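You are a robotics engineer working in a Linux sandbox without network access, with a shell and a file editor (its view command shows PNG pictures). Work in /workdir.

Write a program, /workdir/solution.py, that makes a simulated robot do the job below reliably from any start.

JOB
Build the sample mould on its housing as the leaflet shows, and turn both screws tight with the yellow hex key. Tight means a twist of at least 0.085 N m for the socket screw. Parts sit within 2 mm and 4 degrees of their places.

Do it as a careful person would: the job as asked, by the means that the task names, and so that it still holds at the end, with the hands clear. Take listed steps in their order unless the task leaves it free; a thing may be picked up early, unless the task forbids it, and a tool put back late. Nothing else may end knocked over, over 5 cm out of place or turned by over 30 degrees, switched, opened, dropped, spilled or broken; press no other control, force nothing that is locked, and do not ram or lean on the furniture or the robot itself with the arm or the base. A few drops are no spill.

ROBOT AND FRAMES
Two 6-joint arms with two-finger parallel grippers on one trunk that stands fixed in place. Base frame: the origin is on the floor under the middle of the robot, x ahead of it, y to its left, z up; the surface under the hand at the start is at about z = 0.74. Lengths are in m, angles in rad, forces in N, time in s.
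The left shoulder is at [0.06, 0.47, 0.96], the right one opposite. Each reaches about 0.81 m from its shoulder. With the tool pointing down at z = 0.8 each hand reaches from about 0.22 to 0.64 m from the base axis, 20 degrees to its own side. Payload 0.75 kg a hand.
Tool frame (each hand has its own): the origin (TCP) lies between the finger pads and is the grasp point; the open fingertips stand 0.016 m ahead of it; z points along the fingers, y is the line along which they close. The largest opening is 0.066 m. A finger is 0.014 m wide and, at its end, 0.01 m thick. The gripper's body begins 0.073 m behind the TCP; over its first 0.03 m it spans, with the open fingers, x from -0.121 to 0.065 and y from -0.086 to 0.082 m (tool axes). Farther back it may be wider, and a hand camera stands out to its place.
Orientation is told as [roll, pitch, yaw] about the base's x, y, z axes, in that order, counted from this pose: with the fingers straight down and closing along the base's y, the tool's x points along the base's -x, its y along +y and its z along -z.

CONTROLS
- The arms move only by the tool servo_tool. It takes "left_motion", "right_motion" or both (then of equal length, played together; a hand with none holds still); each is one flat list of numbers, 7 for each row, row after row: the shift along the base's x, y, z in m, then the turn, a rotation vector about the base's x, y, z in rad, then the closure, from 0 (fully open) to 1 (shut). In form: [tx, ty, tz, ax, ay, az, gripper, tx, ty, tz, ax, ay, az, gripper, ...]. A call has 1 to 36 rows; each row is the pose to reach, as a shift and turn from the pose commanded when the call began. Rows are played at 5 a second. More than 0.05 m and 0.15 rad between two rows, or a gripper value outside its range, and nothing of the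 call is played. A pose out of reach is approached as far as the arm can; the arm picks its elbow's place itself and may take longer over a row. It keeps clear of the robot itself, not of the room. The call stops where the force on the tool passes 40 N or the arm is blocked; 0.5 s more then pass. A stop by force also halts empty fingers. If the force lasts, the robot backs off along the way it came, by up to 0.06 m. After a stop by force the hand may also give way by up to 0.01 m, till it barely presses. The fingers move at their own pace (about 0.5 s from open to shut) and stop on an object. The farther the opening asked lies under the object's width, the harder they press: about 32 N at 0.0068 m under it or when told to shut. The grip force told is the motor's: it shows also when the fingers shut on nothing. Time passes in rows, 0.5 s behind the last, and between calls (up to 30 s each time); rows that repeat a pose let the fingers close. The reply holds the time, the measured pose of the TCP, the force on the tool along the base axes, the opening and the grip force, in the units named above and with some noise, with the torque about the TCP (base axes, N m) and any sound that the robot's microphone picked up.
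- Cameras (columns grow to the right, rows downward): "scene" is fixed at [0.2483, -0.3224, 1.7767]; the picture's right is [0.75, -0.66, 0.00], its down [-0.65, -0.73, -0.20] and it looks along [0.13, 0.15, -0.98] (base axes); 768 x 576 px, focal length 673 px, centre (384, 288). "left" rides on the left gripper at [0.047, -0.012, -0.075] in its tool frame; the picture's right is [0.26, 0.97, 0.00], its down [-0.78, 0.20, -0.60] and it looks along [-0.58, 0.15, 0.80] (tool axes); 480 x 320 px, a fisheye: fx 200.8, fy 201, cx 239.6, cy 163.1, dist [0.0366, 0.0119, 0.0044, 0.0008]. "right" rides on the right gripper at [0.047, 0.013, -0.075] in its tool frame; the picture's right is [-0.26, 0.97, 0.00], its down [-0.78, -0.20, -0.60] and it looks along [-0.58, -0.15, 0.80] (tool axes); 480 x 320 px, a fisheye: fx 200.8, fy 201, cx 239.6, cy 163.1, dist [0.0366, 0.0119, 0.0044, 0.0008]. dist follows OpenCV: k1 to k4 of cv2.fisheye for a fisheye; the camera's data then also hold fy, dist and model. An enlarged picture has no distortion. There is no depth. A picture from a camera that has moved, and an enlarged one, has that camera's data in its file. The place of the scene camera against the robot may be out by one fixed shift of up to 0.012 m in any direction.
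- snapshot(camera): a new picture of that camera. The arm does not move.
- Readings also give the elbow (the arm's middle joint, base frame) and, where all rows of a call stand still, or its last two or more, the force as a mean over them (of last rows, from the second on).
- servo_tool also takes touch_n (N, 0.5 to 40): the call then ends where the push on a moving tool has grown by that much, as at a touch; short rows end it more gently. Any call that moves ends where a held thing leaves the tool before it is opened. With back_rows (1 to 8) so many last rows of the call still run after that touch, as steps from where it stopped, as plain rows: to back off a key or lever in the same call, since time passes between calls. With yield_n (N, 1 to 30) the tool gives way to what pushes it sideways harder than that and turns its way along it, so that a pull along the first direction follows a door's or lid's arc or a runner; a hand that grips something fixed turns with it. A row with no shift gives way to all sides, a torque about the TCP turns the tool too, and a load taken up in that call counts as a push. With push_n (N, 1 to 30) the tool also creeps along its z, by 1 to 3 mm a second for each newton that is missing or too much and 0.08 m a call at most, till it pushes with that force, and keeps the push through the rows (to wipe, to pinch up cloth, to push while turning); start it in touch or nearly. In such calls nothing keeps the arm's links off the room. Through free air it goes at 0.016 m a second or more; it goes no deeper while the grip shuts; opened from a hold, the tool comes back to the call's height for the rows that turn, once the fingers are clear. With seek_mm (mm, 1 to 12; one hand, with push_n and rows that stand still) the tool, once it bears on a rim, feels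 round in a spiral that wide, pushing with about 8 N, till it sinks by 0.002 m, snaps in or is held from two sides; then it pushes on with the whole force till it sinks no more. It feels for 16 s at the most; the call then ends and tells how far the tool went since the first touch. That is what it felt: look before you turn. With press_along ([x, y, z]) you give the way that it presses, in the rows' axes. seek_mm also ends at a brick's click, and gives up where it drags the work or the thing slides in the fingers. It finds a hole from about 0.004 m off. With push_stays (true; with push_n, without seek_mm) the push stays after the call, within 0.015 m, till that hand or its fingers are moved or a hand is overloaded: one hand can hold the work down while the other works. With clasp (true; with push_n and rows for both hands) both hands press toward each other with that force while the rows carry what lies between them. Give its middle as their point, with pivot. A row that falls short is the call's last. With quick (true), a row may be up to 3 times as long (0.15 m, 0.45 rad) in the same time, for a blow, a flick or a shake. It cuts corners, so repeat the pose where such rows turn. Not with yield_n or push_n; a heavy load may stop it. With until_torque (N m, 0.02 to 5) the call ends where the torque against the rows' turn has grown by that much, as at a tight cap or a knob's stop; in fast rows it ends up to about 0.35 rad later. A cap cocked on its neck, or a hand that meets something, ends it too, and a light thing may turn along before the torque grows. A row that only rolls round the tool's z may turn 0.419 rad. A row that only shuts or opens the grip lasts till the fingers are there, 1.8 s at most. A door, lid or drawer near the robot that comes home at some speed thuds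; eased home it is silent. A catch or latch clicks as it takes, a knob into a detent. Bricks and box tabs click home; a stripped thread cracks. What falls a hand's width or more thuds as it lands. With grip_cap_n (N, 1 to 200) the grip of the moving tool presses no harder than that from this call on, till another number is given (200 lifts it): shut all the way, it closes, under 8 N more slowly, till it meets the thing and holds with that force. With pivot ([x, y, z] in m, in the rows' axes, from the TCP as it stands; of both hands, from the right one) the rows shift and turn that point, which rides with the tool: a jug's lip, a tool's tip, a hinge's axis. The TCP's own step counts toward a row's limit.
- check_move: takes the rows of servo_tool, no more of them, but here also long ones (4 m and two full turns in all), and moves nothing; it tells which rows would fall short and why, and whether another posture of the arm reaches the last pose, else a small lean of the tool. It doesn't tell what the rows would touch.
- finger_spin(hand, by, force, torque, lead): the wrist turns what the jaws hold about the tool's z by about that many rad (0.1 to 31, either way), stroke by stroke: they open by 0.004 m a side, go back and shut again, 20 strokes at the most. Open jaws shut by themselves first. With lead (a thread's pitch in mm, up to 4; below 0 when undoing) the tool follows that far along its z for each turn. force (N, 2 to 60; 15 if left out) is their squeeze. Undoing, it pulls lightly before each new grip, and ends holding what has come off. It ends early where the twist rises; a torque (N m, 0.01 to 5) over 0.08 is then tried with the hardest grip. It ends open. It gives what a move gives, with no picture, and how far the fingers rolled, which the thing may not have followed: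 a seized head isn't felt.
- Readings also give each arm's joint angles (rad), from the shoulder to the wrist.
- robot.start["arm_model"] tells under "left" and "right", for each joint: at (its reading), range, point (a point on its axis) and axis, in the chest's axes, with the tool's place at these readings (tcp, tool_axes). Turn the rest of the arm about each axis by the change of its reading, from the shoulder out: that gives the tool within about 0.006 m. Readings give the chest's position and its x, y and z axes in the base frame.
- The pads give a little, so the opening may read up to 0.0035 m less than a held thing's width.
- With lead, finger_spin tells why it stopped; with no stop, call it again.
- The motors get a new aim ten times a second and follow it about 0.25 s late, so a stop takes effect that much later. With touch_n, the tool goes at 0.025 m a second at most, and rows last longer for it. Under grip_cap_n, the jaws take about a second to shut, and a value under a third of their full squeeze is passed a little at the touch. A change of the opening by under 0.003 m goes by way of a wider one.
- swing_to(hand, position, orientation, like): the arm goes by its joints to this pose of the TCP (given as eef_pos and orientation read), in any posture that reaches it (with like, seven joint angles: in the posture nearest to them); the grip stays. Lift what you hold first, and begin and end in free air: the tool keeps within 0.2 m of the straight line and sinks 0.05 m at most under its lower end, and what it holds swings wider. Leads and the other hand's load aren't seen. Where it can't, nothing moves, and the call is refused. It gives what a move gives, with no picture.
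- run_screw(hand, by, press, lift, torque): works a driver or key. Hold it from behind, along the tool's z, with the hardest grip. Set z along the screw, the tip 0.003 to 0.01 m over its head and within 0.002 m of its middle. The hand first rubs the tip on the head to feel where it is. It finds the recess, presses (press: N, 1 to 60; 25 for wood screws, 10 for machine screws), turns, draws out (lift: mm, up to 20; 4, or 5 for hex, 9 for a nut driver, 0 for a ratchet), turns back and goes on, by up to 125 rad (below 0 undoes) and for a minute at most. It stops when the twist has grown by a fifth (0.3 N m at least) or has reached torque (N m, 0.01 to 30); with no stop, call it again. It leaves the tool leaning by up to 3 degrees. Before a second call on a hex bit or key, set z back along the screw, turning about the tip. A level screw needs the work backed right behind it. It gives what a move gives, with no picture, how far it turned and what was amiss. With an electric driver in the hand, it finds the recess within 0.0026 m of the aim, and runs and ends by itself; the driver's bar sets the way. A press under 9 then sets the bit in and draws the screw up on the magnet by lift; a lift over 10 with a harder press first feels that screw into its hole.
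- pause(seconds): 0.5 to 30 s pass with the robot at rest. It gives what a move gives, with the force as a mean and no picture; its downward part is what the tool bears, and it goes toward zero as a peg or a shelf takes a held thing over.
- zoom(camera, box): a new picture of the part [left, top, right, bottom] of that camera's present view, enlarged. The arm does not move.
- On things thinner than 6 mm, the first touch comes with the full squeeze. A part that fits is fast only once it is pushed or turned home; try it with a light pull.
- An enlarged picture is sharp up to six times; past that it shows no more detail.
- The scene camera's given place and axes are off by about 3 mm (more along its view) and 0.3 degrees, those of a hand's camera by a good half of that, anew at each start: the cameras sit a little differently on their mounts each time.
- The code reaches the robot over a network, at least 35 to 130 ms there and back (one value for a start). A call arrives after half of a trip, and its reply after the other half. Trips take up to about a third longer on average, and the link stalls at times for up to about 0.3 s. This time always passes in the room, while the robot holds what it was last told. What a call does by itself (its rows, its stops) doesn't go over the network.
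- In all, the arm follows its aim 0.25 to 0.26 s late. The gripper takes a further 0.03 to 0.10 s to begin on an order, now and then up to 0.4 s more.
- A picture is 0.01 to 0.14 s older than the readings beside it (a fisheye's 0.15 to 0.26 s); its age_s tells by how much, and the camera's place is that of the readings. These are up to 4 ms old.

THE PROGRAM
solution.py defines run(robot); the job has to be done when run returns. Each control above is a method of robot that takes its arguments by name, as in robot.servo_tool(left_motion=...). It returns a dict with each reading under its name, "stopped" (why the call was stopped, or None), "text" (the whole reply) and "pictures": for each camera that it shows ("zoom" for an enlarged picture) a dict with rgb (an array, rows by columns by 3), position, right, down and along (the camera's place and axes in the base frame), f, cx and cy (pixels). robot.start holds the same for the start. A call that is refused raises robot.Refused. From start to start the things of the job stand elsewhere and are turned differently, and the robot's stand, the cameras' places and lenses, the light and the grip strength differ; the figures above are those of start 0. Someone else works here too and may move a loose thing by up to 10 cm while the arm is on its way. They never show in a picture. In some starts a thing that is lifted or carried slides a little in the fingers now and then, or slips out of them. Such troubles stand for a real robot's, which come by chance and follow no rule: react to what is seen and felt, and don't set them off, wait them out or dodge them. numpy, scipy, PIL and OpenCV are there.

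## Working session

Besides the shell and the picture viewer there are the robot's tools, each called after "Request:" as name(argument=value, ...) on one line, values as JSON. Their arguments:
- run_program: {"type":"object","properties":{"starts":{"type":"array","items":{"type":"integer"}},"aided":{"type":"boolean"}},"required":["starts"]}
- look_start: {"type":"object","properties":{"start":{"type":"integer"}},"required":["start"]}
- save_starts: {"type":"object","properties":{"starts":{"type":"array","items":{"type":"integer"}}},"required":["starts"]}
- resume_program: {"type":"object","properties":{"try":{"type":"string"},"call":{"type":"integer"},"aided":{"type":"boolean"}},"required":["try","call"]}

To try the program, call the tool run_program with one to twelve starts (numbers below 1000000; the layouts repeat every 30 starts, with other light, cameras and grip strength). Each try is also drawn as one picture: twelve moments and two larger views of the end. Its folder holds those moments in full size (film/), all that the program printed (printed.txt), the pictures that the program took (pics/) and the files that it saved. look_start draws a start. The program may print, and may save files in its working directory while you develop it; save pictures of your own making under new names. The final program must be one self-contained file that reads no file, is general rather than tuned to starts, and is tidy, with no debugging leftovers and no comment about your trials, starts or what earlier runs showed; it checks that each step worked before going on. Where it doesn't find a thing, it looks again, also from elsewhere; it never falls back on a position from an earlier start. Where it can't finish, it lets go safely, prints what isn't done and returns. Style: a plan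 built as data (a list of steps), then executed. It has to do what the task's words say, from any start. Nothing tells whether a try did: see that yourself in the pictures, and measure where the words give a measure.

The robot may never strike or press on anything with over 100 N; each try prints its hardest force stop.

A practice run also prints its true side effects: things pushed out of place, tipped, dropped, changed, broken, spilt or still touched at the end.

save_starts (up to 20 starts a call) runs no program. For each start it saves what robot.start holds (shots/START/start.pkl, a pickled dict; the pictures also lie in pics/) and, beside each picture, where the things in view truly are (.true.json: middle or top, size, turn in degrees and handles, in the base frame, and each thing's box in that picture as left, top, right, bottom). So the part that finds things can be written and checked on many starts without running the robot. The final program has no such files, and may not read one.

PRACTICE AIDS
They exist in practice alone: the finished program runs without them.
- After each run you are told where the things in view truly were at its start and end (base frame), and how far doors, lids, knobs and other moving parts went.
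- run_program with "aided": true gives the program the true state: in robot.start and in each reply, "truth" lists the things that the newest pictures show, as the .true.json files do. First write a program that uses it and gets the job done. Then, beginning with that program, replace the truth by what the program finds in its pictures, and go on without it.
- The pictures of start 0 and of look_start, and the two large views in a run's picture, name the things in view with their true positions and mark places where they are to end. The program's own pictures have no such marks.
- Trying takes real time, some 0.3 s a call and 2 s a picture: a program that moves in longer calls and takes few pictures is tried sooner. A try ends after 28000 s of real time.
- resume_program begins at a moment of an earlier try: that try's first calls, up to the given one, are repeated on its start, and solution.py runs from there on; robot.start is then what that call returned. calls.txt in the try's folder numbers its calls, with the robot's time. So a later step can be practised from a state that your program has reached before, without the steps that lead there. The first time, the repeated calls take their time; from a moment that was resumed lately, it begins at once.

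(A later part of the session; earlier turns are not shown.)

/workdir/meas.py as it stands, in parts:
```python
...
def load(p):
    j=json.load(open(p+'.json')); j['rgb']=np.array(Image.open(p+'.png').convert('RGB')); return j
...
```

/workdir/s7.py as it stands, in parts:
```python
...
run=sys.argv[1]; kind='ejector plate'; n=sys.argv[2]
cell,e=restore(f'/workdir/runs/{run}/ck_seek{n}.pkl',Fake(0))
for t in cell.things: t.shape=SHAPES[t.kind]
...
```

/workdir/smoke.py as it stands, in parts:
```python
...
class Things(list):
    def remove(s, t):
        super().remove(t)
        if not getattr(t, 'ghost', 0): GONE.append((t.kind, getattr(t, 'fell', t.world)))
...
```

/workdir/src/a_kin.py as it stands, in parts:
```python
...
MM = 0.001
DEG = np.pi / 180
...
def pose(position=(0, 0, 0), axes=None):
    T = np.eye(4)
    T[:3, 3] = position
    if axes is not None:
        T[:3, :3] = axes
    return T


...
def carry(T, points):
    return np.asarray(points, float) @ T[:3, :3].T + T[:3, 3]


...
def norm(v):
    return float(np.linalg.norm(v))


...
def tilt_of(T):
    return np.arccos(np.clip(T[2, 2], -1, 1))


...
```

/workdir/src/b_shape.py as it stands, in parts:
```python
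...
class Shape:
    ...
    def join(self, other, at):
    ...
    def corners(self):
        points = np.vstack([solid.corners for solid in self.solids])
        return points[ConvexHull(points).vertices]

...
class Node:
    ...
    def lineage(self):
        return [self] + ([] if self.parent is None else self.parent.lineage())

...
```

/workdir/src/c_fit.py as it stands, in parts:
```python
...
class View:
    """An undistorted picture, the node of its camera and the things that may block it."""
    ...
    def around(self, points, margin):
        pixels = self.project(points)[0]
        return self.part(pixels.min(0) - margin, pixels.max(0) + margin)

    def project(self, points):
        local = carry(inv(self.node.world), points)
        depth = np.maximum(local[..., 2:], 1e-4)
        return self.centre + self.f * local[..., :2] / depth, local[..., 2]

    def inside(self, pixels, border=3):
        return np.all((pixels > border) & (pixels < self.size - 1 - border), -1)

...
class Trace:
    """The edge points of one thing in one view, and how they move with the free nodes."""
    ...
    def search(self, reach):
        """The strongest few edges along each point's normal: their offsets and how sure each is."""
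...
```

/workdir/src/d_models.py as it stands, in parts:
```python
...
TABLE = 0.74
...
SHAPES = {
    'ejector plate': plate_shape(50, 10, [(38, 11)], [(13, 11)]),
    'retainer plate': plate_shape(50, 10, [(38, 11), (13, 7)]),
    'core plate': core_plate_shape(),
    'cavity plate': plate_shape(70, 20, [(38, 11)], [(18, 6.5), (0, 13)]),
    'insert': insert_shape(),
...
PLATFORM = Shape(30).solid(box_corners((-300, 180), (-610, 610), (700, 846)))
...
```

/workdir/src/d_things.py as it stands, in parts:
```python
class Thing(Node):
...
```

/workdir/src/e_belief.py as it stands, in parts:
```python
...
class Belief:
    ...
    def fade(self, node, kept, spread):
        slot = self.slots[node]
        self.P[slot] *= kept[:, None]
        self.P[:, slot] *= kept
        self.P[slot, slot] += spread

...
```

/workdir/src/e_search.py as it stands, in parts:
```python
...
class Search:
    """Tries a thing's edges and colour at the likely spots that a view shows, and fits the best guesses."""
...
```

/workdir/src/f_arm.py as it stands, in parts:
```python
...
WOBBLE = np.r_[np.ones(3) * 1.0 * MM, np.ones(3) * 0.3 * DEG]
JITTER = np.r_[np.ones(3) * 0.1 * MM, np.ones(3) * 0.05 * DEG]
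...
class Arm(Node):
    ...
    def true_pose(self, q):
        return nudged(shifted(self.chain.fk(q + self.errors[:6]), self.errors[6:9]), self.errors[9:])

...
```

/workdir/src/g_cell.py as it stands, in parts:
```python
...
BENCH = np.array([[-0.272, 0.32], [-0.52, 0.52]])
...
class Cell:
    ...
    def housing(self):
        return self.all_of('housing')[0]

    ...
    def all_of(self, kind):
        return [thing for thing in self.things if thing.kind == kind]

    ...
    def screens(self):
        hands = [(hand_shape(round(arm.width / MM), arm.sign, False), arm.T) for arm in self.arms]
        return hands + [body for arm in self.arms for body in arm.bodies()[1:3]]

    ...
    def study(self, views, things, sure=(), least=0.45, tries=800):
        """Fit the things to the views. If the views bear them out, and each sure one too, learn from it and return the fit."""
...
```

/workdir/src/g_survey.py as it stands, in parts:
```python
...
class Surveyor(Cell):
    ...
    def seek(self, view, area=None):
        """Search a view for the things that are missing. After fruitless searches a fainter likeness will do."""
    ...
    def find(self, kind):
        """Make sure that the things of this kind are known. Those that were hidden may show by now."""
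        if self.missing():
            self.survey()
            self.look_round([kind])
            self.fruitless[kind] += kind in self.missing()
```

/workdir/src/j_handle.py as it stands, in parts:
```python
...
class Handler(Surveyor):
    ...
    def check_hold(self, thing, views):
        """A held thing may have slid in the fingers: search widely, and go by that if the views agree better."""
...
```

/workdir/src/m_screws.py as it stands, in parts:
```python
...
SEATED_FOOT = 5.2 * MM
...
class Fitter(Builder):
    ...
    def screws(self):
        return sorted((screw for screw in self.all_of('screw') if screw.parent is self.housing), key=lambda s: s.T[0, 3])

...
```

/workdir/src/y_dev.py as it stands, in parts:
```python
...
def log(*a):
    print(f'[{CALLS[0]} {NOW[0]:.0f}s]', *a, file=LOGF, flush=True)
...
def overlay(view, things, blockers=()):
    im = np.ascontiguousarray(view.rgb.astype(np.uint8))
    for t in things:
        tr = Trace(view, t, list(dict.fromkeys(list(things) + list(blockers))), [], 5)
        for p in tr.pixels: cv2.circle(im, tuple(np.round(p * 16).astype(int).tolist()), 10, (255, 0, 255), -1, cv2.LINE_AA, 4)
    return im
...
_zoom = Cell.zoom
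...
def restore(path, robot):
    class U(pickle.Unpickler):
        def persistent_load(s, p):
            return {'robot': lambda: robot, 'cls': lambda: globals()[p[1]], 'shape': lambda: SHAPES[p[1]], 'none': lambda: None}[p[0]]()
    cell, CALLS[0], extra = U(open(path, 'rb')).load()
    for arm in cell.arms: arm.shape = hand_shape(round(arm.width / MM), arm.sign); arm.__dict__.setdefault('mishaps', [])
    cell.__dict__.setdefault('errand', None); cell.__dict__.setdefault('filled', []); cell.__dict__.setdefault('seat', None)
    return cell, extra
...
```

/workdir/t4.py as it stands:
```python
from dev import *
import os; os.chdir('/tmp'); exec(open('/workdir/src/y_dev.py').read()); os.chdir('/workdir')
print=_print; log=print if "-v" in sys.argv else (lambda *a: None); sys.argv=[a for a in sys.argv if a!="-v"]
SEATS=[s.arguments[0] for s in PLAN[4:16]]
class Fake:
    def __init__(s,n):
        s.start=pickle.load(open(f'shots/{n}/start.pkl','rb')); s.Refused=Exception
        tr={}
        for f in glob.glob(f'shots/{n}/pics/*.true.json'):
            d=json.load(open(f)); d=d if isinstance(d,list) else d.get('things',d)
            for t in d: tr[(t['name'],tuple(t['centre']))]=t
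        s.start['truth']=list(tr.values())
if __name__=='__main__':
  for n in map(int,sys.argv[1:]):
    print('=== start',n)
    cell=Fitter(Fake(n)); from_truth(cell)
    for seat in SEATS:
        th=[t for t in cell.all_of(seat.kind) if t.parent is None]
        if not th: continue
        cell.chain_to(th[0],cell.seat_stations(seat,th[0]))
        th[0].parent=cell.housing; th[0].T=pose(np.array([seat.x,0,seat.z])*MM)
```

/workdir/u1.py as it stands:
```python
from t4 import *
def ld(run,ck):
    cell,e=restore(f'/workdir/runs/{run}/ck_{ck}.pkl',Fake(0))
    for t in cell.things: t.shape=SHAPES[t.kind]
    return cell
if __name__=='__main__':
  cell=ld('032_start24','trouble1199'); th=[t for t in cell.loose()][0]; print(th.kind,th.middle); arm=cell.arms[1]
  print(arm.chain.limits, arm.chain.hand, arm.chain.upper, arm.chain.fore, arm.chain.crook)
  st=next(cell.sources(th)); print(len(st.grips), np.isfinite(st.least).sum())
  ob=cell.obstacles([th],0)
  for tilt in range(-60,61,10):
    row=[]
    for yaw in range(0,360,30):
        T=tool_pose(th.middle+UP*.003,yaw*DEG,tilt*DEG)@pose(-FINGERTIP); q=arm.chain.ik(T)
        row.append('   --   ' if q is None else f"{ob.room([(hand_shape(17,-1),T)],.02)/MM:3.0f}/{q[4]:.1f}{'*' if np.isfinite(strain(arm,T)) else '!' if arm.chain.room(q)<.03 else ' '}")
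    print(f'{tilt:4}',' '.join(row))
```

View /workdir/v/a.png

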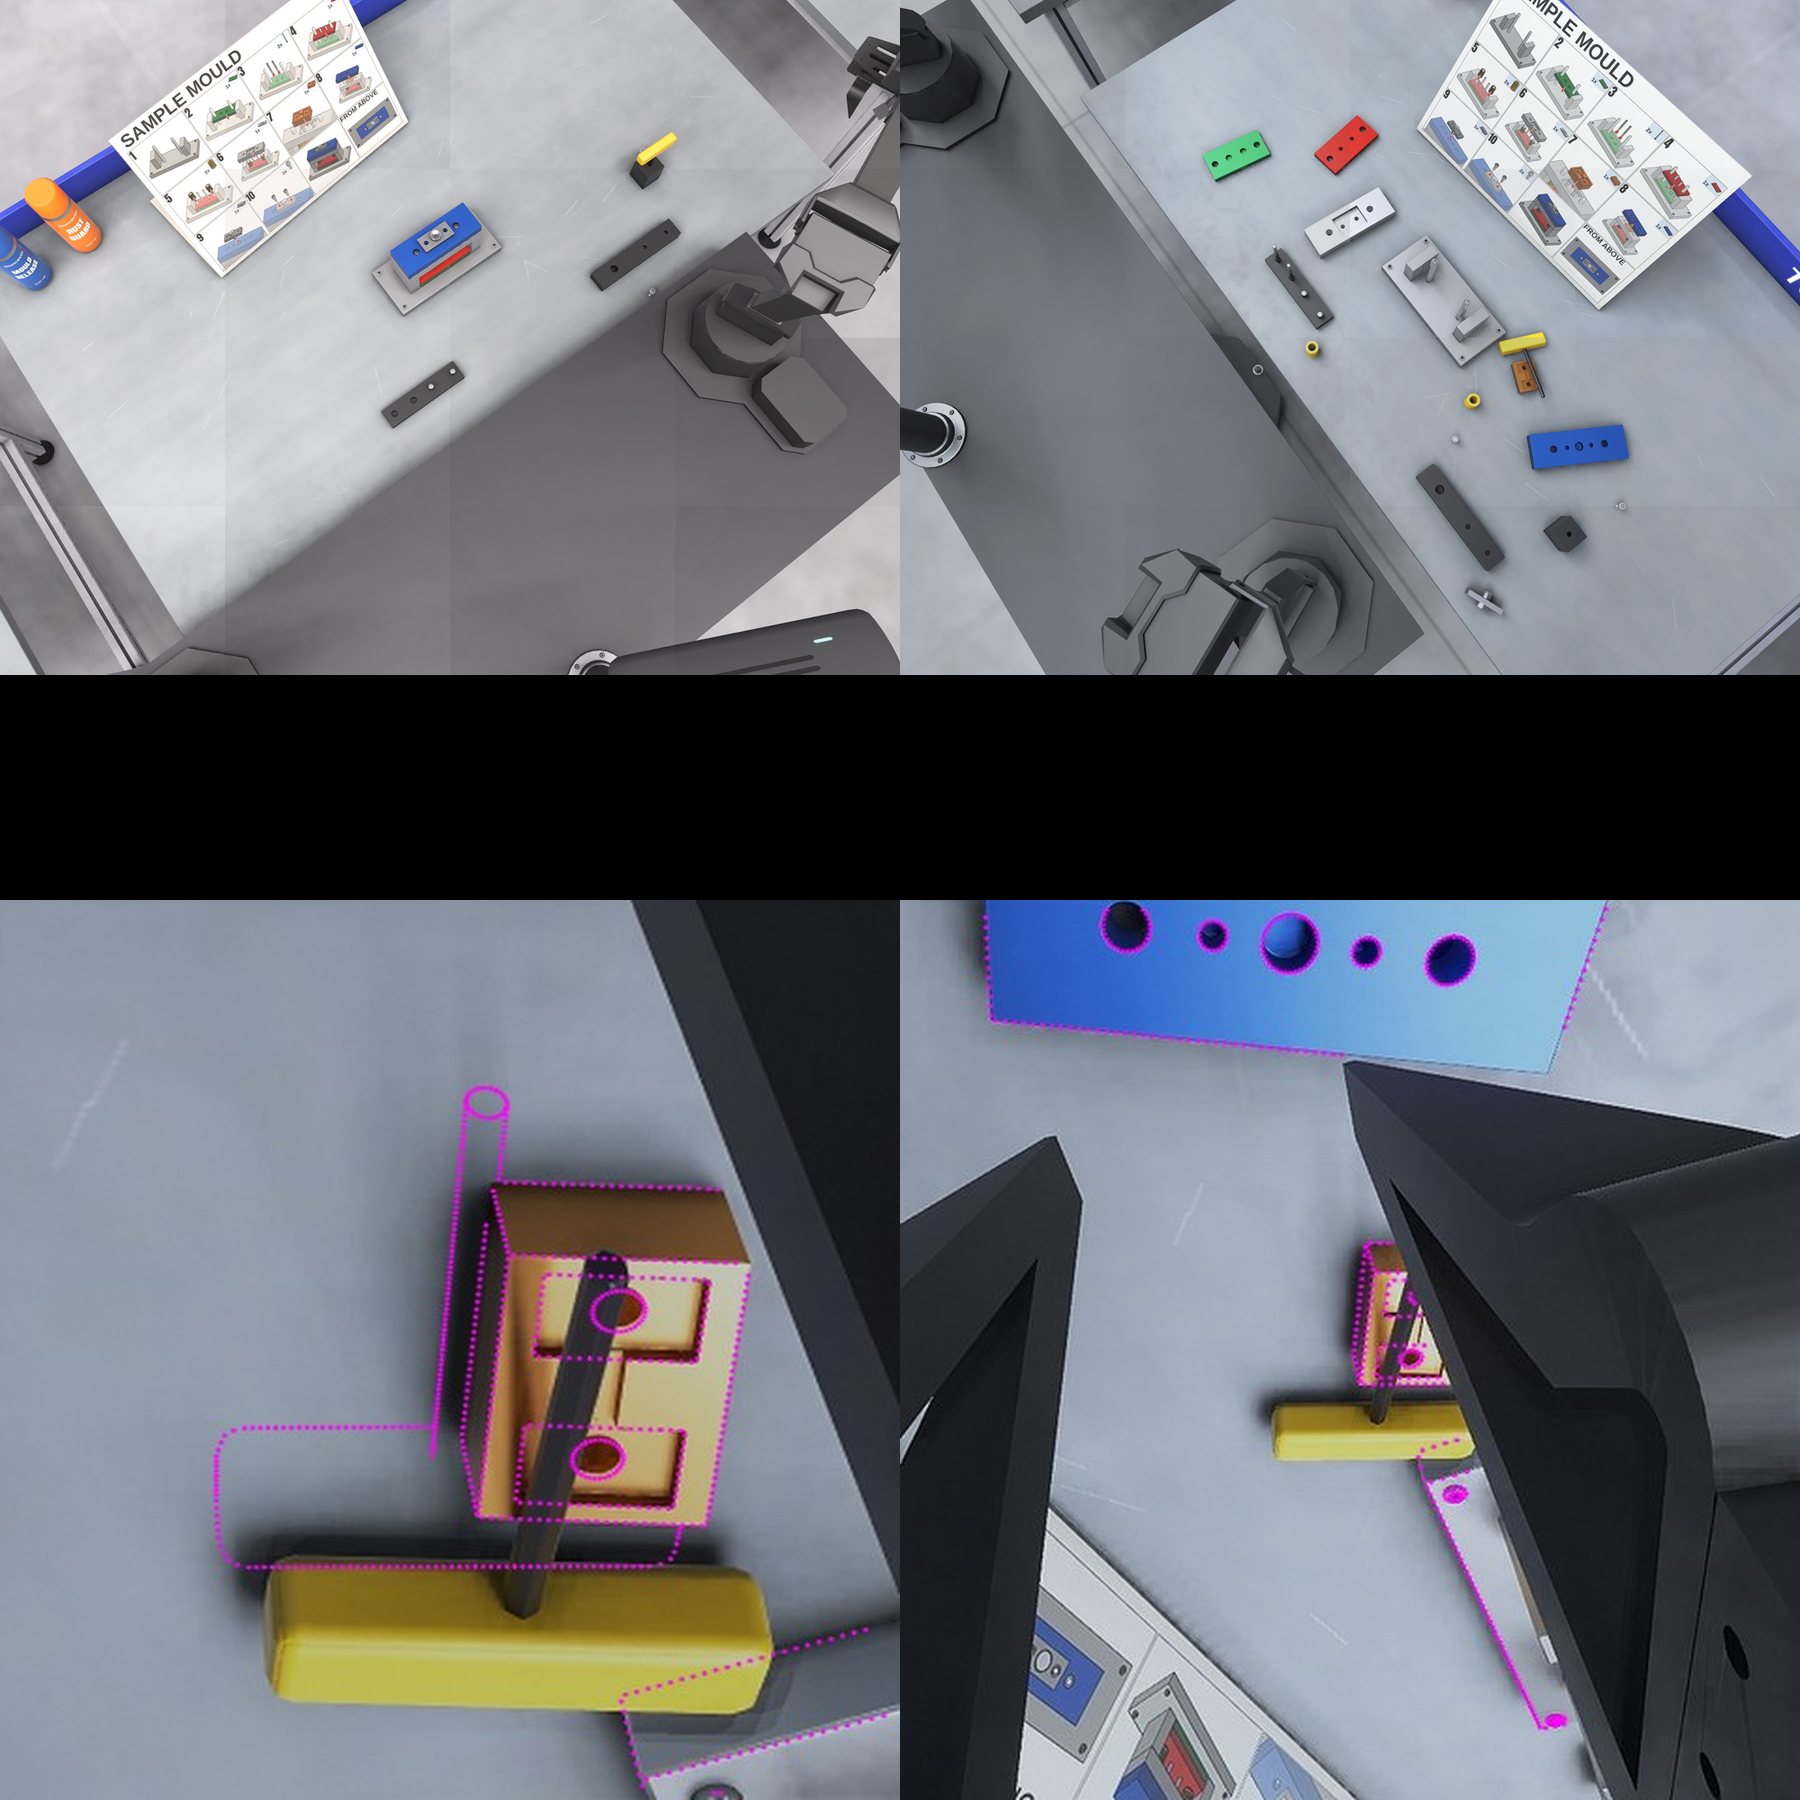

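```bash
cd /workdir && export OMP_NUM_THREADS=1 && cat > u17.py <<'EOF'
from t4 import *
run='033_start54'; kind='screw'; P=np.array([.198,-.451,TABLE]); ims=[]
import re
ns=sorted(int(re.search(r'seek(\d+)',f)[1]) for f in glob.glob(f'runs/{run}/ck_seek*'))
for n in [n for n in ns if 1093<=n<=1161]:
    cell,e=restore(f'/workdir/runs/{run}/ck_seek{n}.pkl',Fake(0))
    for t in cell.things: t.shape=SHAPES[t.kind]
    v=View(dict(rgb=e['rgb'],f=e['f'],cx=e['centre'][0]+.5,cy=e['centre'][1]+.5),e['node'],cell.screens()+([(PLATFORM,np.eye(4))] if e['area'] is None else []))
    area=np.array(cell.area if e['area'] is None else e['area'])
    px,d=v.project(P[None]); ins=v.inside(px)[0] and d[0]>0
    print(n,np.round(area,2).tolist(),ins)
    if not ins: continue
    s=Search(v,area); s.area=np.array([[.185,.215],[-.47,-.43]])
    o=sorted(s.find(kind,cell.things),key=lambda o:-o[0])
    for w,T in o[:3]: print('  ',round(w,2),np.round(T[:3,3],3),round(tilt_of(T)/DEG))
    if o:
        t=Thing(kind,o[0][1]); vv=v.around(t.corners,40); im=overlay(vv,[t],cell.things); ims+=[cv2.resize(vv.rgb.astype(np.uint8),(400,400)),cv2.resize(im,(400,400))]
Image.fromarray(np.hstack(ims)).save('v/a.png')
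print(PLATFORM.corners.min(0),PLATFORM.corners.max(0),BENCH, cell.housing.middle)
EOF
python3 u17.py; cat src/g_cell.py
```

```text
1093 [[0.18, 0.76], [-0.72, 0.32]] True
   0.57 [ 0.191 -0.447  0.74 ] 0
   0.43 [ 0.178 -0.459  0.743] 84
   0.4 [ 0.178 -0.448  0.742] 80
1096 [[0.3, 0.52], [-0.31, -0.09]] False
1099 [[0.18, 0.36], [-0.6, -0.38]] True
   0.39 [ 0.177 -0.464  0.742] 80
   0.31 [ 0.177 -0.455  0.742] 82
   0.29 [ 0.18  -0.445  0.743] 82
1102 [[0.18, 0.36], [-0.16, 0.06]] False
1105 [[0.18, 0.36], [-0.45, -0.23]] True
1108 [[0.18, 0.36], [-0.31, -0.09]] False
1112 [[0.18, 0.36], [-0.01, 0.21]] False
1115 [[0.18, 0.36], [0.13, 0.32]] False
1119 [[0.45, 0.67], [-0.31, -0.09]] False
1122 [[0.18, 0.36], [-0.72, -0.53]] True
1125 [[0.3, 0.52], [-0.45, -0.23]] False
1128 [[0.3, 0.52], [-0.16, 0.06]] False
1131 [[0.3, 0.52], [-0.72, -0.53]] False
1134 [[0.3, 0.52], [-0.6, -0.38]] True
   0.45 [ 0.193 -0.447  0.74 ] 0
   0.42 [ 0.193 -0.447  0.74 ] 0
   0.28 [ 0.179 -0.459  0.741] 85
1137 [[0.45, 0.67], [-0.45, -0.23]] False
1141 [[0.45, 0.67], [-0.01, 0.21]] False
1144 [[0.3, 0.52], [-0.01, 0.21]] False
1147 [[0.3, 0.52], [0.13, 0.32]] False
1151 [[0.45, 0.67], [-0.72, -0.53]] False
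1154 [[0.45, 0.67], [-0.6, -0.38]] False
1157 [[0.45, 0.67], [-0.16, 0.06]] False
1161 [[0.45, 0.67], [0.13, 0.32]] False
[-0.3  -0.61  0.7 ] [0.18  0.61  0.846] [[-0.272  0.32 ]
 [-0.52   0.52 ]] [ 0.4441 -0.1953  0.792 ]


# ---------------------------------------------------------------- the work cell: free paths and looks

BENCH = np.array([[-0.272, 0.32], [-0.52, 0.52]])
CARRYING_HEIGHT = 0.045


def tool_pose(position, yaw, tilt=0.0):
    """The tool pointing down and, by the tilt, towards the heading that its camera looks in."""
    return pose(position, rot(UP * yaw) @ rot([0, -tilt, 0]) @ TOOL_DOWN)


class Cell:
    """The robot and all that is known of the things before it."""

    def __init__(self, robot):
        self.robot, self.belief, self.things, self.errand = robot, Belief(), [], None
        self.arms = [Arm(robot, side, self.belief) for side in ('left', 'right')]
        self.arms[0].other, self.arms[1].other = self.arms[::-1]
        self.overview = robot.start['pictures']['scene']
        self.scene = Node(camera_pose(self.overview))
        self.belief.enter(self.scene, spread_of((5, 5, 8), 0.3))
        self.rest_poses = {arm: self.rest_pose(arm) for arm in self.arms}

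    @property
    def housing(self):
        return self.all_of('housing')[0]

    def add(self, kind, T, spread):
        thing = Thing(kind, T)
        self.things.append(thing)
        self.belief.enter(thing, spread)
        return thing

    def all_of(self, kind):
        return [thing for thing in self.things if thing.kind == kind]

    def loose(self):
        return [thing for thing in self.things if thing.parent is None and not thing.fixed]

    def inland(self, points):
        """How far these points stay from the edges of the bench that the housing is bolted to."""
        offsets = (points - self.housing.middle)[..., :2]
        return np.minimum(offsets - BENCH[:, 0], BENCH[:, 1] - offsets).min()

    def obstacles(self, without=(), table=TABLE):
        bodies = [(t.shape, t.world) for t in self.things if t not in without and t.parent not in self.arms]
        return Obstacles(bodies + [(PLATFORM, np.eye(4))], table)

    # -- moving

    def raised(self, arm, q, height):
        """The posture with the tool lifted: straight up or, near the end of its reach, round the shoulder."""
        T, points, axes = arm.chain.frames(q)
        wrist = points[3] - points[0]
        far = norm(wrist + UP * height) > max(norm(wrist), 0.6)
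        lifted = arm.chain.ik(shifted(T, rot(-axes[1] * height / norm(wrist)) @ wrist - wrist if far else UP * height))
        return q if lifted is None or np.abs(lifted - q).max() > 1.2 else lifted

    def hoisted(self, arm, q, height):
        """The posture with the tool lifted by the shoulder alone."""
        return q - np.eye(6)[1] * height / max(norm((arm.chain.fk(q)[:3, 3] - arm.chain.shoulder)[:2]), 0.2)

    def low_route(self, arm, goal, bulge, lift):
        """The corners of a way that keeps the load as low as the things below allow, and the risk of that way."""
        obstacles, load, (first, last) = self.obstacles(), arm.held, (arm.true_pose(q) for q in (arm.q, goal))
        shares = np.linspace(0, 1, len(self.rows_along(arm, [arm.q, goal])) // 2 + 2)
        aside = bulge * unit(np.cross(gap(first, last)[:3], UP))
        tools = [shifted(arm.true_pose(arm.q + share * (goal - arm.q)), aside * np.sin(np.pi * share)) for share in shares]
        postures, reach = [arm.joints_for(T) for T in tools], [norm((T[:3, 3] - arm.chain.shoulder)[:2]) for T in tools]
        if any(q is None for q in postures) or max(reach) > max(reach[0], reach[-1], 0.55) + 0.01:
            return np.inf, []
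        feet = np.array([carry(T @ load.T, load.shape.corners)[:, 2].min() - TABLE for T in tools])
        heights = np.where(shares % 1 == 0, np.maximum(feet, CARRYING_HEIGHT), CARRYING_HEIGHT)
        for k, q in enumerate(postures):
            while heights[k] < 0.25 and obstacles.room(arm.bodies(lift(arm, q, heights[k] - feet[k])), 0.025) < 0.025:
                heights[k] += 0.012
        heights = (heights - 0.04 * np.maximum(np.abs(np.subtract(*np.indices((len(shares),) * 2))) - 1, 0)).max(1)
        corners = [arm.q] + [lift(arm, q, rise) for q, rise in zip(postures, heights - feet)] + [goal]
        if min(map(arm.chain.room, corners[1:-1])) < 0.02 or np.abs(np.diff(corners, axis=0)).max() > 0.8:
            return np.inf, []
        middles = np.array([carry(T @ load.T, load.shape.middle) for T in tools])
        brinks = np.clip([(0.08 - self.inland(middle)) / 0.06 for middle in middles], 0, 1)
        return (heights + 0.3 * brinks)[1:] @ np.maximum(np.linalg.norm(np.diff(middles, axis=0), axis=1), 0.02), corners

    def routes(self, arm, goal):
        """Ways to a posture, by their corners: direct, low with a load, over the top, drawn in, and at last by random ones."""
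        start, random = arm.q, np.random.default_rng(0)

        def by_way_of(height, middle):
            up, down = ([q] + [self.raised(arm, q, h) for h in sorted({0.04, height})] for q in (start, goal))
            return up + middle + down[::-1]

        def tucked(q):
            return np.array([q[0], -0.35, 1.75, 0, 1.5, q[5]])

        if np.abs(goal - start).max() < 0.5:
            yield [start, goal]
        for lift in (self.raised, self.hoisted) if arm.held else ():
            lows = [self.low_route(arm, goal, bulge, lift) for bulge in (0, 0.05, -0.05, 0.1, -0.1, 0.16, -0.16)]
            yield from (corners for _, corners in sorted(lows, key=lambda low: low[0]) if corners)
        for height in (0.04, 0.09, 0.15, 0.22):
            yield by_way_of(height, [])
        for height, middle in product((0.08, 0.16), ([(start + goal) / 2], [start, goal])):
            yield by_way_of(height, [tucked(q) for q in middle])
        for _ in range(25):
            q = tucked((start + goal) / 2) + random.normal(size=6) * [0.4, 0.3, 0.25, 0.4, 0.3, 0.8]
            if arm.chain.room(q) > 0.1 and q[4] > 0.3:
                yield by_way_of(random.uniform(0.05, 0.2), [q])

    def rows_along(self, arm, corners):
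        """Joint readings along a route, one to a row, with rounded corners and a soft start and stop."""
        fine = np.vstack([np.linspace(a, b, 9)[:-1] for a, b in zip(corners, corners[1:])] + corners[-1:])
        poses = [arm.chain.fk(q) for q in fine]
        steps = [gap(a, b) for a, b in zip(poses, poses[1:])]
        clock = np.cumsum([0] + [max(norm(s[:3]) / 0.036, norm(s[3:]) / 0.125, 1e-6) for s in steps])
        times = np.linspace(0, clock[-1], int(clock[-1]) + 2)
        rows = np.array([np.interp(times, clock, column) for column in fine.T]).T
        padded = np.vstack([rows[:1], rows, rows[-1:], rows[-1:]])
        return (padded[:-2] + padded[1:-1] + padded[2:]) / 3

    def free_route(self, arm, goal, care=1.0):
        obstacles, partner = self.obstacles(), Obstacles(arm.other.bodies(), 0)
        ends = [(arm.true_pose(q)[:3, 3], obstacles.room(arm.bodies(q), 0.02)) for q in (arm.q, goal)]
        apart = min(0.045, 0.8 * partner.room(arm.bodies(), 0.06))

        def free(q):
            bodies = arm.bodies(q)
            margin = min([0.02 * care] + [min(0.7 * care * room, room) - MM
                                          + care * norm((bodies[0][1][:3, 3] - at) * [0.15, 0.15, 0.04]) for at, room in ends])
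            return obstacles.room(bodies, 0.02) >= margin and partner.room(bodies, 0.05) >= apart

        for corners in self.routes(arm, goal) if free(goal) else ():
            rows = self.rows_along(arm, corners)
            if all(free(q) for q in rows[::-1]) and all(free(q) for q in (rows[1:] + rows[:-1]) / 2):
                return list(rows)
        return None

    def travel(self, arm, T, alone=False):
        """Bring the tool to a pose by the roomiest kind of path; the other arm makes way if need be."""
        goal = arm.joints_for(T)
        self.errand = self.errand if alone else (arm, T)
        if goal is None or arm.chain.room(goal) < 0:
            raise Trouble(f'the {arm.side} hand cannot reach its place')
        for care in (1.0, 0.55, 0.55, 0.25):
            rows = self.free_route(arm, goal, care)
            if rows:
                return self.go(arm, rows)
            for each in [arm.other] + [arm, arm.other] * (arm.held is None):
                if care < 1 and not alone and not self.parked(arm.other):
                    with suppress(Trouble):
                        self.park(each, alone=True)
        raise Trouble(f'the {arm.side} hand has no free path')

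    def go(self, arm, rows):
        """Follow a route: step by step where it is narrow."""
        obstacles = self.obstacles()
        for narrow, stretch in groupby(rows, lambda q: obstacles.room(arm.bodies(q), 0.011) < 0.011):
            stretch = list(stretch)
            if narrow:
                for q in stretch:
                    arm.step_to(q)
            else:
                arm.follow(stretch + stretch[-1:])

    def open_hand(self, arm, opening):
        """Raise the empty hand till its fingers have room to move, and set them."""
        obstacles, hand = self.obstacles(), hand_shape(round(WIDEST / MM), arm.sign)
        postures = [self.raised(arm, arm.q, height) for height in np.arange(0, 0.16, 0.02)]
        count = np.argmax([obstacles.room([(hand, arm.true_pose(q))], 0.008) >= 0.008 for q in postures])
        if count:
            arm.follow(postures[1:count + 1] + postures[count:count + 1])
        arm.play([arm.command] * 2, [opening] * 2)

    def rest_pose(self, arm):
        """A pose beside the robot in which this arm hides little of the table from the scene camera."""
        spots = box_corners(np.arange(0.22, 0.8, 0.04), np.arange(-0.7, 0.6, 0.04), (TABLE,))
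        options = []
        for swing in arm.sign * np.array([1.2, 1.7, 2.2, 2.6]):
            T = tool_pose(arm.chain.shoulder + 0.265 * heading(swing) + UP * 0.12, swing)
            seen = in_sight(self.scene.world[:3, 3], spots, [], arm.bodies(arm.joints_for(T)))
            options.append((0.01 * abs(swing) - seen.mean(), T))
        return min(options, key=lambda option: option[0])[1]

    def parked(self, arm):
        return norm(gap(arm.T, self.rest_poses[arm])[:3]) < 0.06

    def park(self, arm, alone=False):
        if not self.parked(arm):
            self.travel(arm, self.rest_poses[arm], alone)

    # -- looking

    def screens(self):
        hands = [(hand_shape(round(arm.width / MM), arm.sign, False), arm.T) for arm in self.arms]
        return hands + [body for arm in self.arms for body in arm.bodies()[1:3]]

    def zoom(self, camera, pixels, size, least, node):
        """An enlarged view that takes in these pixels."""
        low, high = pixels.min(0), pixels.max(0)
        extent = np.minimum(np.maximum(high - low, least), size)
        corner = np.clip((low + high - extent) / 2, 0, size - extent)
        box = [int(v) for v in np.r_[corner, corner + extent]]
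        picture = self.robot.zoom(camera=camera, box=box)['pictures']['zoom']
        return View(picture, node, self.screens())

    def hand_view(self, arm, points, margin=10):
        arm.rest()
        size = arm.lens[2]
        pixels = arm.fisheye(points)
        pixels = np.clip(np.vstack([pixels - margin, pixels + margin]), size * [0.14, 0.02], size * [0.86, 0.98])
        return self.zoom(arm.side, pixels, size, 56, arm.camera)

    def scene_view(self, points, margin=8):
        whole = View(self.overview, self.scene)
        pixels = whole.project(points)[0]
        return self.zoom('scene', np.vstack([pixels - margin, pixels + margin]), whole.size, whole.size / 6, self.scene)

    def study(self, views, things, sure=(), least=0.45, tries=800):
        """Fit the things to the views. If the views bear them out, and each sure one too, learn from it and return the fit."""
        things = [t for t in things if any(v.inside(v.project(t.corners)[0], -20).any() for v in views) or t in sure]
        if not things:
            return None
        fit = self.belief.fit(views, things, self.things).run(tries)
        if min([fit.quality()] + [fit.quality([thing]) for thing in sure]) < least:
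            fit.undo()
            return None
        self.belief.absorb(fit)
        return fit

    def sights(self):
        return [thing for thing in self.things if thing.kind != 'leaflet']

    def find_fingertips(self, arm):
        """Learn where the camera sits against the open fingers."""
        tips = Node(np.eye(4), arm, fingertip_shape(arm.width / MM))
        view = self.hand_view(arm, carry(arm.T, np.vstack(tips.shape.lines)))
        view.screens = []
        fit = self.belief.fit([view], [tips]).run(2000)
        if fit.quality() < 0.7:
            fit.undo()
            return False
        self.belief.absorb(fit)
        return True

    def calibrate(self, side):
        """Learn an arm's errors from wide views of the table in different postures."""
        arm, learnt = self.arms[side == 'right'], []
        self.park(arm.other)
        bearing = np.arctan2(*(self.housing.middle - arm.chain.shoulder)[1::-1])
        for k, (reach, swing, yaw, tilt) in enumerate(((0.33, 0, 0, 0.2), (0.42, 0.4, -1.2, 0.3), (0.36, -0.15, 1.3, 0))):
            position = arm.chain.shoulder + reach * heading(bearing + arm.sign * swing) - UP * (0.01 + 0.015 * k)
            self.travel(arm, tool_pose(position, bearing + arm.sign * yaw, tilt))
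            if k == 0:
                self.find_fingertips(arm)
            view = self.hand_view(arm, carry(arm.camera.world, [[-0.7, -0.6, 1], [0.7, 0.45, 1]]), 0)
            learnt.append(bool(self.study([view], self.sights(), tries=2000)))
        if not any(learnt):
            raise Trouble(f'the {side} hand does not recognise the table')

    def vantage(self, arm, marks, avoid, floor=TABLE):
        """A pose from which this arm sees the marks well, and across the other arm's line of sight."""
        target = marks.mean(0)
        options = [arm.T]
        for distance, azimuth, slope, angle in product((0.17, 0.23, 0.3, 0.4), range(0, 360, 20), (20, 35, 50), (40, 52)):
            T = tool_pose((0, 0, 0), azimuth * DEG, (90 - slope - angle) * DEG)
            way = heading(azimuth * DEG) * np.cos(slope * DEG) - UP * np.sin(slope * DEG)
            options.append(shifted(T, target - distance * way - carry(T, arm.camera.T[:3, 3])))
        eyes = (np.array(options) @ arm.camera.T)[:, :3, 3]
        distances = np.linalg.norm(target - eyes, axis=1)
        alike = (target - eyes) @ unit(target - arm.other.camera.world[:3, 3]) / distances
        costs = 0.5 * strain(arm, np.array(options)) + (distances / 0.2) ** 2 + 5 * alike ** 2
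        framed = np.abs(arm.fisheye(marks) / arm.lens[2] - 0.5).max() < 0.33
        costs[0] += -1.5 if framed else np.inf
        obstacles, partner, best = self.obstacles(table=floor), Obstacles(avoid, 0), (np.inf, None)
        for k in np.argsort(costs):
            if costs[k] >= best[0]:
                break
            q = arm.joints_for(options[k])
            bodies = [] if q is None else arm.bodies(q)
            if bodies and obstacles.room(bodies, 0.03) >= 0.03 and partner.room(bodies, 0.06) >= 0.06:
                seen = in_sight(eyes[k], marks, [body[:2] for body in obstacles.bodies], bodies[:1] + avoid[:3])
                best = min(best, (costs[k] + 8 * (1 - seen.mean()) ** 2, k))
        return None if best[1] is None else options[best[1]]
```

View /workdir/v/a.png

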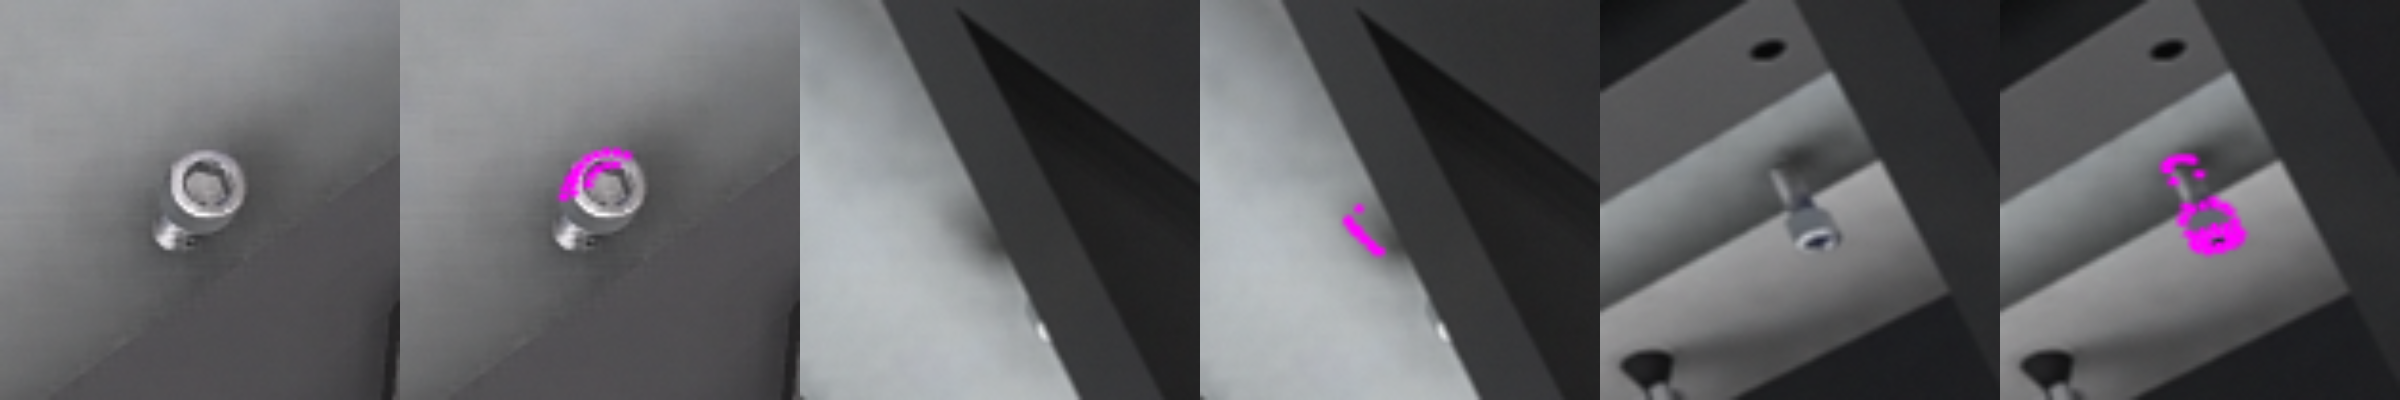

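```bash
cd /workdir && export OMP_NUM_THREADS=1 && ls runs/033_start25/pics | wc -l && ls runs/033_start25/pics | sed -n '1,8p;400,406p' && f=$(ls runs/033_start25/pics/*.json | sed -n 200p) && echo $f && cat $f | head -c 700; echo; du -sh runs; df -h /workdir | tail -1; grep -n "PLATFORM" src/*.py; sed -n 1,37p src/d_models.py; python3 - <<'EOF'
from u1 import *
for r in ('033_start54','033_start28','033_start29','033_start45','033_start50','033_start25'):
    c=ld(r,'12'); print(r,c.housing.middle,[np.round(a.errors[6:9]/MM,1) for a in c.arms])
EOF
```

```text
1664
000_left.json
000_left.png
000_right.json
000_right.png
000_scene.json
000_scene.png
005_scene.json
005_scene.png
1740_zoom.png
1741_zoom.json
1741_zoom.png
1742_zoom.json
1742_zoom.png
1743_zoom.json
1743_zoom.png
runs/033_start25/pics/1740_zoom.json
{"position": [-0.087, -0.1708, 2.1591], "right": [-0.0199, -0.9998, 0.0], "down": [-0.951, 0.0189, -0.3087], "along": [0.3086, -0.0061, -0.9512], "f": 3165.1, "cx": 768.0, "cy": 576.0, "age_s": 0.08}
9.5G	runs
/dev/vda        252G   11G   71G  14% /
src/d_models.py:134:PLATFORM = Shape(30).solid(box_corners((-300, 180), (-610, 610), (700, 846)))
src/g_cell.py:49:        return Obstacles(bodies + [(PLATFORM, np.eye(4))], table)
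src/g_survey.py:20:        return np.maximum(self.housing.middle[:2, None] + BENCH, [[PLATFORM.corners[:, 0].max()], [-np.inf]])
src/g_survey.py:41:        return View(picture, self.scene, self.screens() + [(PLATFORM, np.eye(4))])


# ---------------------------------------------------------------- the things of the job, in mm

TABLE = 0.74


def plate_shape(half_length, height, holes, pits=()):
    shape = Shape().block((-half_length, half_length), (-25, 25), (0, height))
    for (x, diameter), z in [*product(holes, (0, height)), *product(pits, (height,))]:
        for side in {x, -x}:
            shape.ring(side, 0, z, diameter)
    return shape


def core_plate_shape():
    shape = Shape().block((-70, 70), (-25, 25), (0, 20), filled=False)
    shape.block((-23.5, 23.5), (-16.5, 16.5), (12, 20), filled=False)
    shape.solid(box_corners((-70, 70), (-25, 25), (0, 12)))
    for side in (-1, 1):
        shape.solid(box_corners((side * 23.5, side * 70), (-25, 25), (0, 20)))
        shape.solid(box_corners((-70, 70), (side * 16.5, side * 25), (0, 20)))
        shape.ring(side * 38, 0, 20, 11).ring(side * 13, 0, 12, 7).ring(side * 38, 0, 0, 11).ring(side * 13, 0, 0, 7)
    return shape


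def insert_shape():
    shape = Shape().block((-23, 23), (-16, 16), (0, 16))
    for side in (-1, 1):
        shape.rectangle((side * 6, side * 20), (-11, 11), 16).ring(side * 13, 0, 14.5, 7).ring(side * 13, 0, 0, 7)
    shape.solids = [Solid(box_corners((-23, 23), (-16, 16), (0, 14.4)) * MM)]
    for side in (-1, 1):
        shape.solid(box_corners((-23, 23), (side * 11, side * 16), (0, 16)))
        shape.solid(box_corners((side * 20, side * 23), (-16, 16), (0, 16)))
    return shape


033_start54 [ 0.444  -0.1954  0.7921] [array([-0.5,  5.4,  0.8]), array([-4.6,  5.2,  1.4])]
033_start28 [ 0.4513 -0.1993  0.7919] [array([3.2, 1.4, 0.3]), array([0.3, 6.2, 1.6])]
033_start29 [ 0.504  -0.1553  0.7919] [array([-2. , -5. ,  1.1]), array([  3.2, -10.2,   0.5])]
033_start45 [ 0.5057 -0.154   0.792 ] [array([ 4.6, -3.6,  0.1]), array([ 1.8, -3.2, -1.5])]
033_start50 [ 0.4993 -0.248   0.7921] [array([ 2. ,  0.6, -0.3]), array([-1.2,  1.5, -0.3])]
033_start25 [ 0.4438 -0.1983  0.7919] [array([-8.6,  0.8,  1.1]), array([-1.4, -2.6, -0.6])]
```

```bash
cd /workdir && export OMP_NUM_THREADS=1 && cat > u18.py <<'EOF'
# replay of the key's measurements: u18.py run ck_with_key_state lo hi
from u1 import *
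import re,json
run=sys.argv[1]; lo,hi=int(sys.argv[3]),int(sys.argv[4]); num=int(sys.argv[5])
cell=ld(run,sys.argv[2]); REC_=pickle.load(open(f'runs/{run}/rec.pkl','rb'))
for a in cell.arms: a.robot=None
L=open(f'runs/{run}/log.txt').read()
trip=[(int(m[1]),re.findall(r"'(\d+)_(\w)'",m[2])) for m in re.finditer(r"\[(\d+) \d+s\] fit (\[.*?\]) Q=.*?(?:housing|cavity )",L) if lo<=int(m[1])<=hi]
left={int(m[1]):int(m[2]) for m in re.finditer(r"\[(\d+) \d+s\] (?:measured|free).*left (-?\d+)",L)}
key=cell.all_of('key')[0]; screw=cell.screws()[num]; cav=cell.all_of('cavity plate')[0]; bush=cell.all_of('bush')[0]
holder=[r['side'] for r in REC_ if r['held']=='key' and lo<=r['n']<=hi][0]; arm=cell.arms[holder=='right']
if key.parent is not arm: cell.things.remove(key); key=None
def setq(n):
    for a in cell.arms:
        r=[r for r in REC_ if r['side']==a.side and r['n']<=n][-1]; q=r['q']; kept=np.exp(-norm(q-a.q)/.6); a.errors[9:]*=kept
        a.belief.fade(a,np.r_[np.ones(9),np.full(6,kept)],np.diag(np.r_[np.zeros(9),WOBBLE**2*(1-kept**2)+JITTER**2])); a.q,a.T=q,a.true_pose(q)
        a.width=.015 if a is arm else a.width
def view(n,c):
    j=json.load(open(f'runs/{run}/pics/{int(n):03d}_zoom.json')); j['rgb']=np.array(Image.open(f'runs/{run}/pics/{int(n):03d}_zoom.png'))
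    return View(j,{'s':cell.scene,'l':cell.arms[0].camera,'r':cell.arms[1].camera}[c],cell.screens())
H=np.arange(-1,7.01,.25); out=[]
for n,tags in trip:
    setq(n); views=[view(*t) for t in tags]
    if key: cell.check_hold(key,views)
    fit=cell.study(views,[t for t in cell.things if t is key or cell.housing in t.lineage() and t is not screw],[cav])
    if not fit: print(n,'nofit'); continue
    xy=carry(cav.T,np.array([np.sign(screw.T[0,3])*18*MM,0,0]))[:2]; sc=[]
    for h in H:
        screw.T=pose(np.r_[xy,bush.T[2,3]+SEATED_FOOT+h*MM]); s=[]
        for v in views:
            t=Trace(v,screw,cell.things,[],3)
            if len(t.pixels)<3: s.append(0); continue
            t.search(3); hits=(t.sureness*np.exp(-.5*(t.offsets/1.0)**2)).max(1); s.append((hits-.45).sum())
        sc.append(s)
    sc=np.array(sc); tot=sc.sum(1); k=tot.argmax(); far=np.abs(H-H[k])>.9
    print(n,f"model {left.get(n,0)/360:.2f} best {H[k]:.2f} {tot[k]:.0f} next {H[far][tot[far].argmax()]:.2f} {tot[far].max():.0f} |",' '.join(f"{t[1]}:{H[sc[:,i].argmax()]:.2f}/{sc[:,i].max():.0f}" for i,t in enumerate(tags)),flush=True)
    screw.T=pose(np.r_[xy,bush.T[2,3]+SEATED_FOOT+H[k]*MM])
EOF
ls runs/033_start25/pics | grep -E "^10(4[89]|50)_"; (python3 u18.py 033_start25 trouble1626 1044 1350 0 > /tmp/o1.txt 2>&1 &  python3 u18.py 033_start50 16 1000 1230 0 > /tmp/o2.txt 2>&1; wait); cat /tmp/o1.txt /tmp/o2.txt | cut -c1-150
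```

```text
1049_zoom.json
1049_zoom.png
1050_zoom.json
1050_zoom.png
Traceback (most recent call last):
  File "/workdir/u18.py", line 23, in <module>
    setq(n); views=[view(*t) for t in tags]
                    ~~~~^^^^
  File "/workdir/u18.py", line 19, in view
    j=json.load(open(f'runs/{run}/pics/{int(n):03d}_zoom.json')); j['rgb']=np.array(Image.open(f'runs/{run}/pics/{int(n):03d}_zoom.png'))
                ~~~~^^^^^^^^^^^^^^^^^^^^^^^^^^^^^^^^^^^^^^^^^^^
FileNotFoundError: [Errno 2] No such file or directory: 'runs/033_start25/pics/1042_zoom.json'
Traceback (most recent call last):
  File "/workdir/u18.py", line 23, in <module>
    setq(n); views=[view(*t) for t in tags]
                    ~~~~^^^^
  File "/workdir/u18.py", line 19, in view
    j=json.load(open(f'runs/{run}/pics/{int(n):03d}_zoom.json')); j['rgb']=np.array(Image.open(f'runs/{run}/pics/{int(n):03d}_zoom.png'))
                ~~~~^^^^^^^^^^^^^^^^^^^^^^^^^^^^^^^^^^^^^^^^^^^
FileNotFoundError: [Errno 2] No such file or directory: 'runs/033_start50/pics/1007_zoom.json'
```

```bash
cd /workdir && export OMP_NUM_THREADS=1 && ls runs/033_start25/pics | grep -E "^10(4|5)[0-9]_.*png" | tr '\n' ' '; sed -i 's/{int(n):03d}/{int(n)+1:03d}/g' u18.py; (python3 u18.py 033_start25 trouble1626 1044 1350 0 > /tmp/o1.txt 2>&1 &  python3 u18.py 033_start50 16 1000 1110 0 > /tmp/o2.txt 2>&1; python3 u18.py 033_start50 16 1111 1230 1 >> /tmp/o2.txt 2>&1; wait); cat /tmp/o1.txt /tmp/o2.txt | cut -c1-150
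```

```text
1041_zoom.png 1049_zoom.png 1050_zoom.png 1056_zoom.png 1057_zoom.png Traceback (most recent call last):
  File "/workdir/u18.py", line 23, in <module>
    setq(n); views=[view(*t) for t in tags]
                    ~~~~^^^^
  File "/workdir/u18.py", line 19, in view
    j=json.load(open(f'runs/{run}/pics/{int(n)+1:03d}_zoom.json')); j['rgb']=np.array(Image.open(f'runs/{run}/pics/{int(n)+1:03d}_zoom.png'))
                ~~~~^^^^^^^^^^^^^^^^^^^^^^^^^^^^^^^^^^^^^^^^^^^^^
FileNotFoundError: [Errno 2] No such file or directory: 'runs/033_start25/pics/1043_zoom.json'
Traceback (most recent call last):
  File "/workdir/u18.py", line 23, in <module>
    setq(n); views=[view(*t) for t in tags]
                    ~~~~^^^^
  File "/workdir/u18.py", line 19, in view
    j=json.load(open(f'runs/{run}/pics/{int(n)+1:03d}_zoom.json')); j['rgb']=np.array(Image.open(f'runs/{run}/pics/{int(n)+1:03d}_zoom.png'))
                ~~~~^^^^^^^^^^^^^^^^^^^^^^^^^^^^^^^^^^^^^^^^^^^^^
FileNotFoundError: [Errno 2] No such file or directory: 'runs/033_start50/pics/1008_zoom.json'
Traceback (most recent call last):
  File "/workdir/u18.py", line 23, in <module>
    setq(n); views=[view(*t) for t in tags]
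                    ~~~~^^^^
  File "/workdir/u18.py", line 19, in view
    j=json.load(open(f'runs/{run}/pics/{int(n)+1:03d}_zoom.json')); j['rgb']=np.array(Image.open(f'runs/{run}/pics/{int(n)+1:03d}_zoom.png'))
                ~~~~^^^^^^^^^^^^^^^^^^^^^^^^^^^^^^^^^^^^^^^^^^^^^
FileNotFoundError: [Errno 2] No such file or directory: 'runs/033_start50/pics/1111_zoom.json'
```

```bash
cd /workdir && export OMP_NUM_THREADS=1 && grep -E "^10[3-6][0-9] " runs/033_start25/calls.txt | grep zoom | tr '\n' ';'; echo; ls runs/033_start25/pics | grep png | sort -n | awk -F_ '$1>1020 && $1<1100' | tr '\n' ' '; echo; ls runs/033_start25/pics | grep png | sort -n | head -30 | tr '\n' ' '; echo; grep -E "zoom|snapshot" runs/033_start25/calls.txt | head -27 | awk '{printf "%s ",$1}'; echo; grep -cE "zoom|snapshot" runs/033_start25/calls.txt; ls runs/033_start25/pics | grep png | grep -v ^000 | wc -l; ls runs/033_start25/pics | grep png | grep -v zoom | wc -l
```

```text
1039 1258.1 s zoom;1042 1265.6 s zoom;1043 1265.8 s zoom;1044 1265.9 s zoom;1048 1272.3 s zoom;1049 1272.4 s zoom;1050 1272.5 s zoom;1062 1305.5 s zoom;1063 1305.6 s zoom;1064 1305.7 s zoom;
1021_zoom.png 1028_zoom.png 1041_zoom.png 1049_zoom.png 1050_zoom.png 1056_zoom.png 1057_zoom.png 1070_zoom.png 1071_zoom.png 1075_zoom.png 1082_zoom.png 1093_zoom.png 1096_zoom.png 1097_zoom.png 1098_zoom.png 
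000_left.png 000_right.png 000_scene.png 005_scene.png 006_zoom.png 007_zoom.png 008_zoom.png 009_zoom.png 010_zoom.png 011_zoom.png 012_zoom.png 013_zoom.png 014_zoom.png 015_zoom.png 016_zoom.png 017_zoom.png 018_zoom.png 019_zoom.png 020_zoom.png 021_zoom.png 025_zoom.png 026_zoom.png 030_zoom.png 034_zoom.png 040_zoom.png 041_zoom.png 045_zoom.png 049_zoom.png 055_zoom.png 060_zoom.png 
3 4 5 6 7 8 9 10 11 12 13 14 15 16 17 18 19 22 23 26 29 33 34 37 40 44 49 
829
829
9
```

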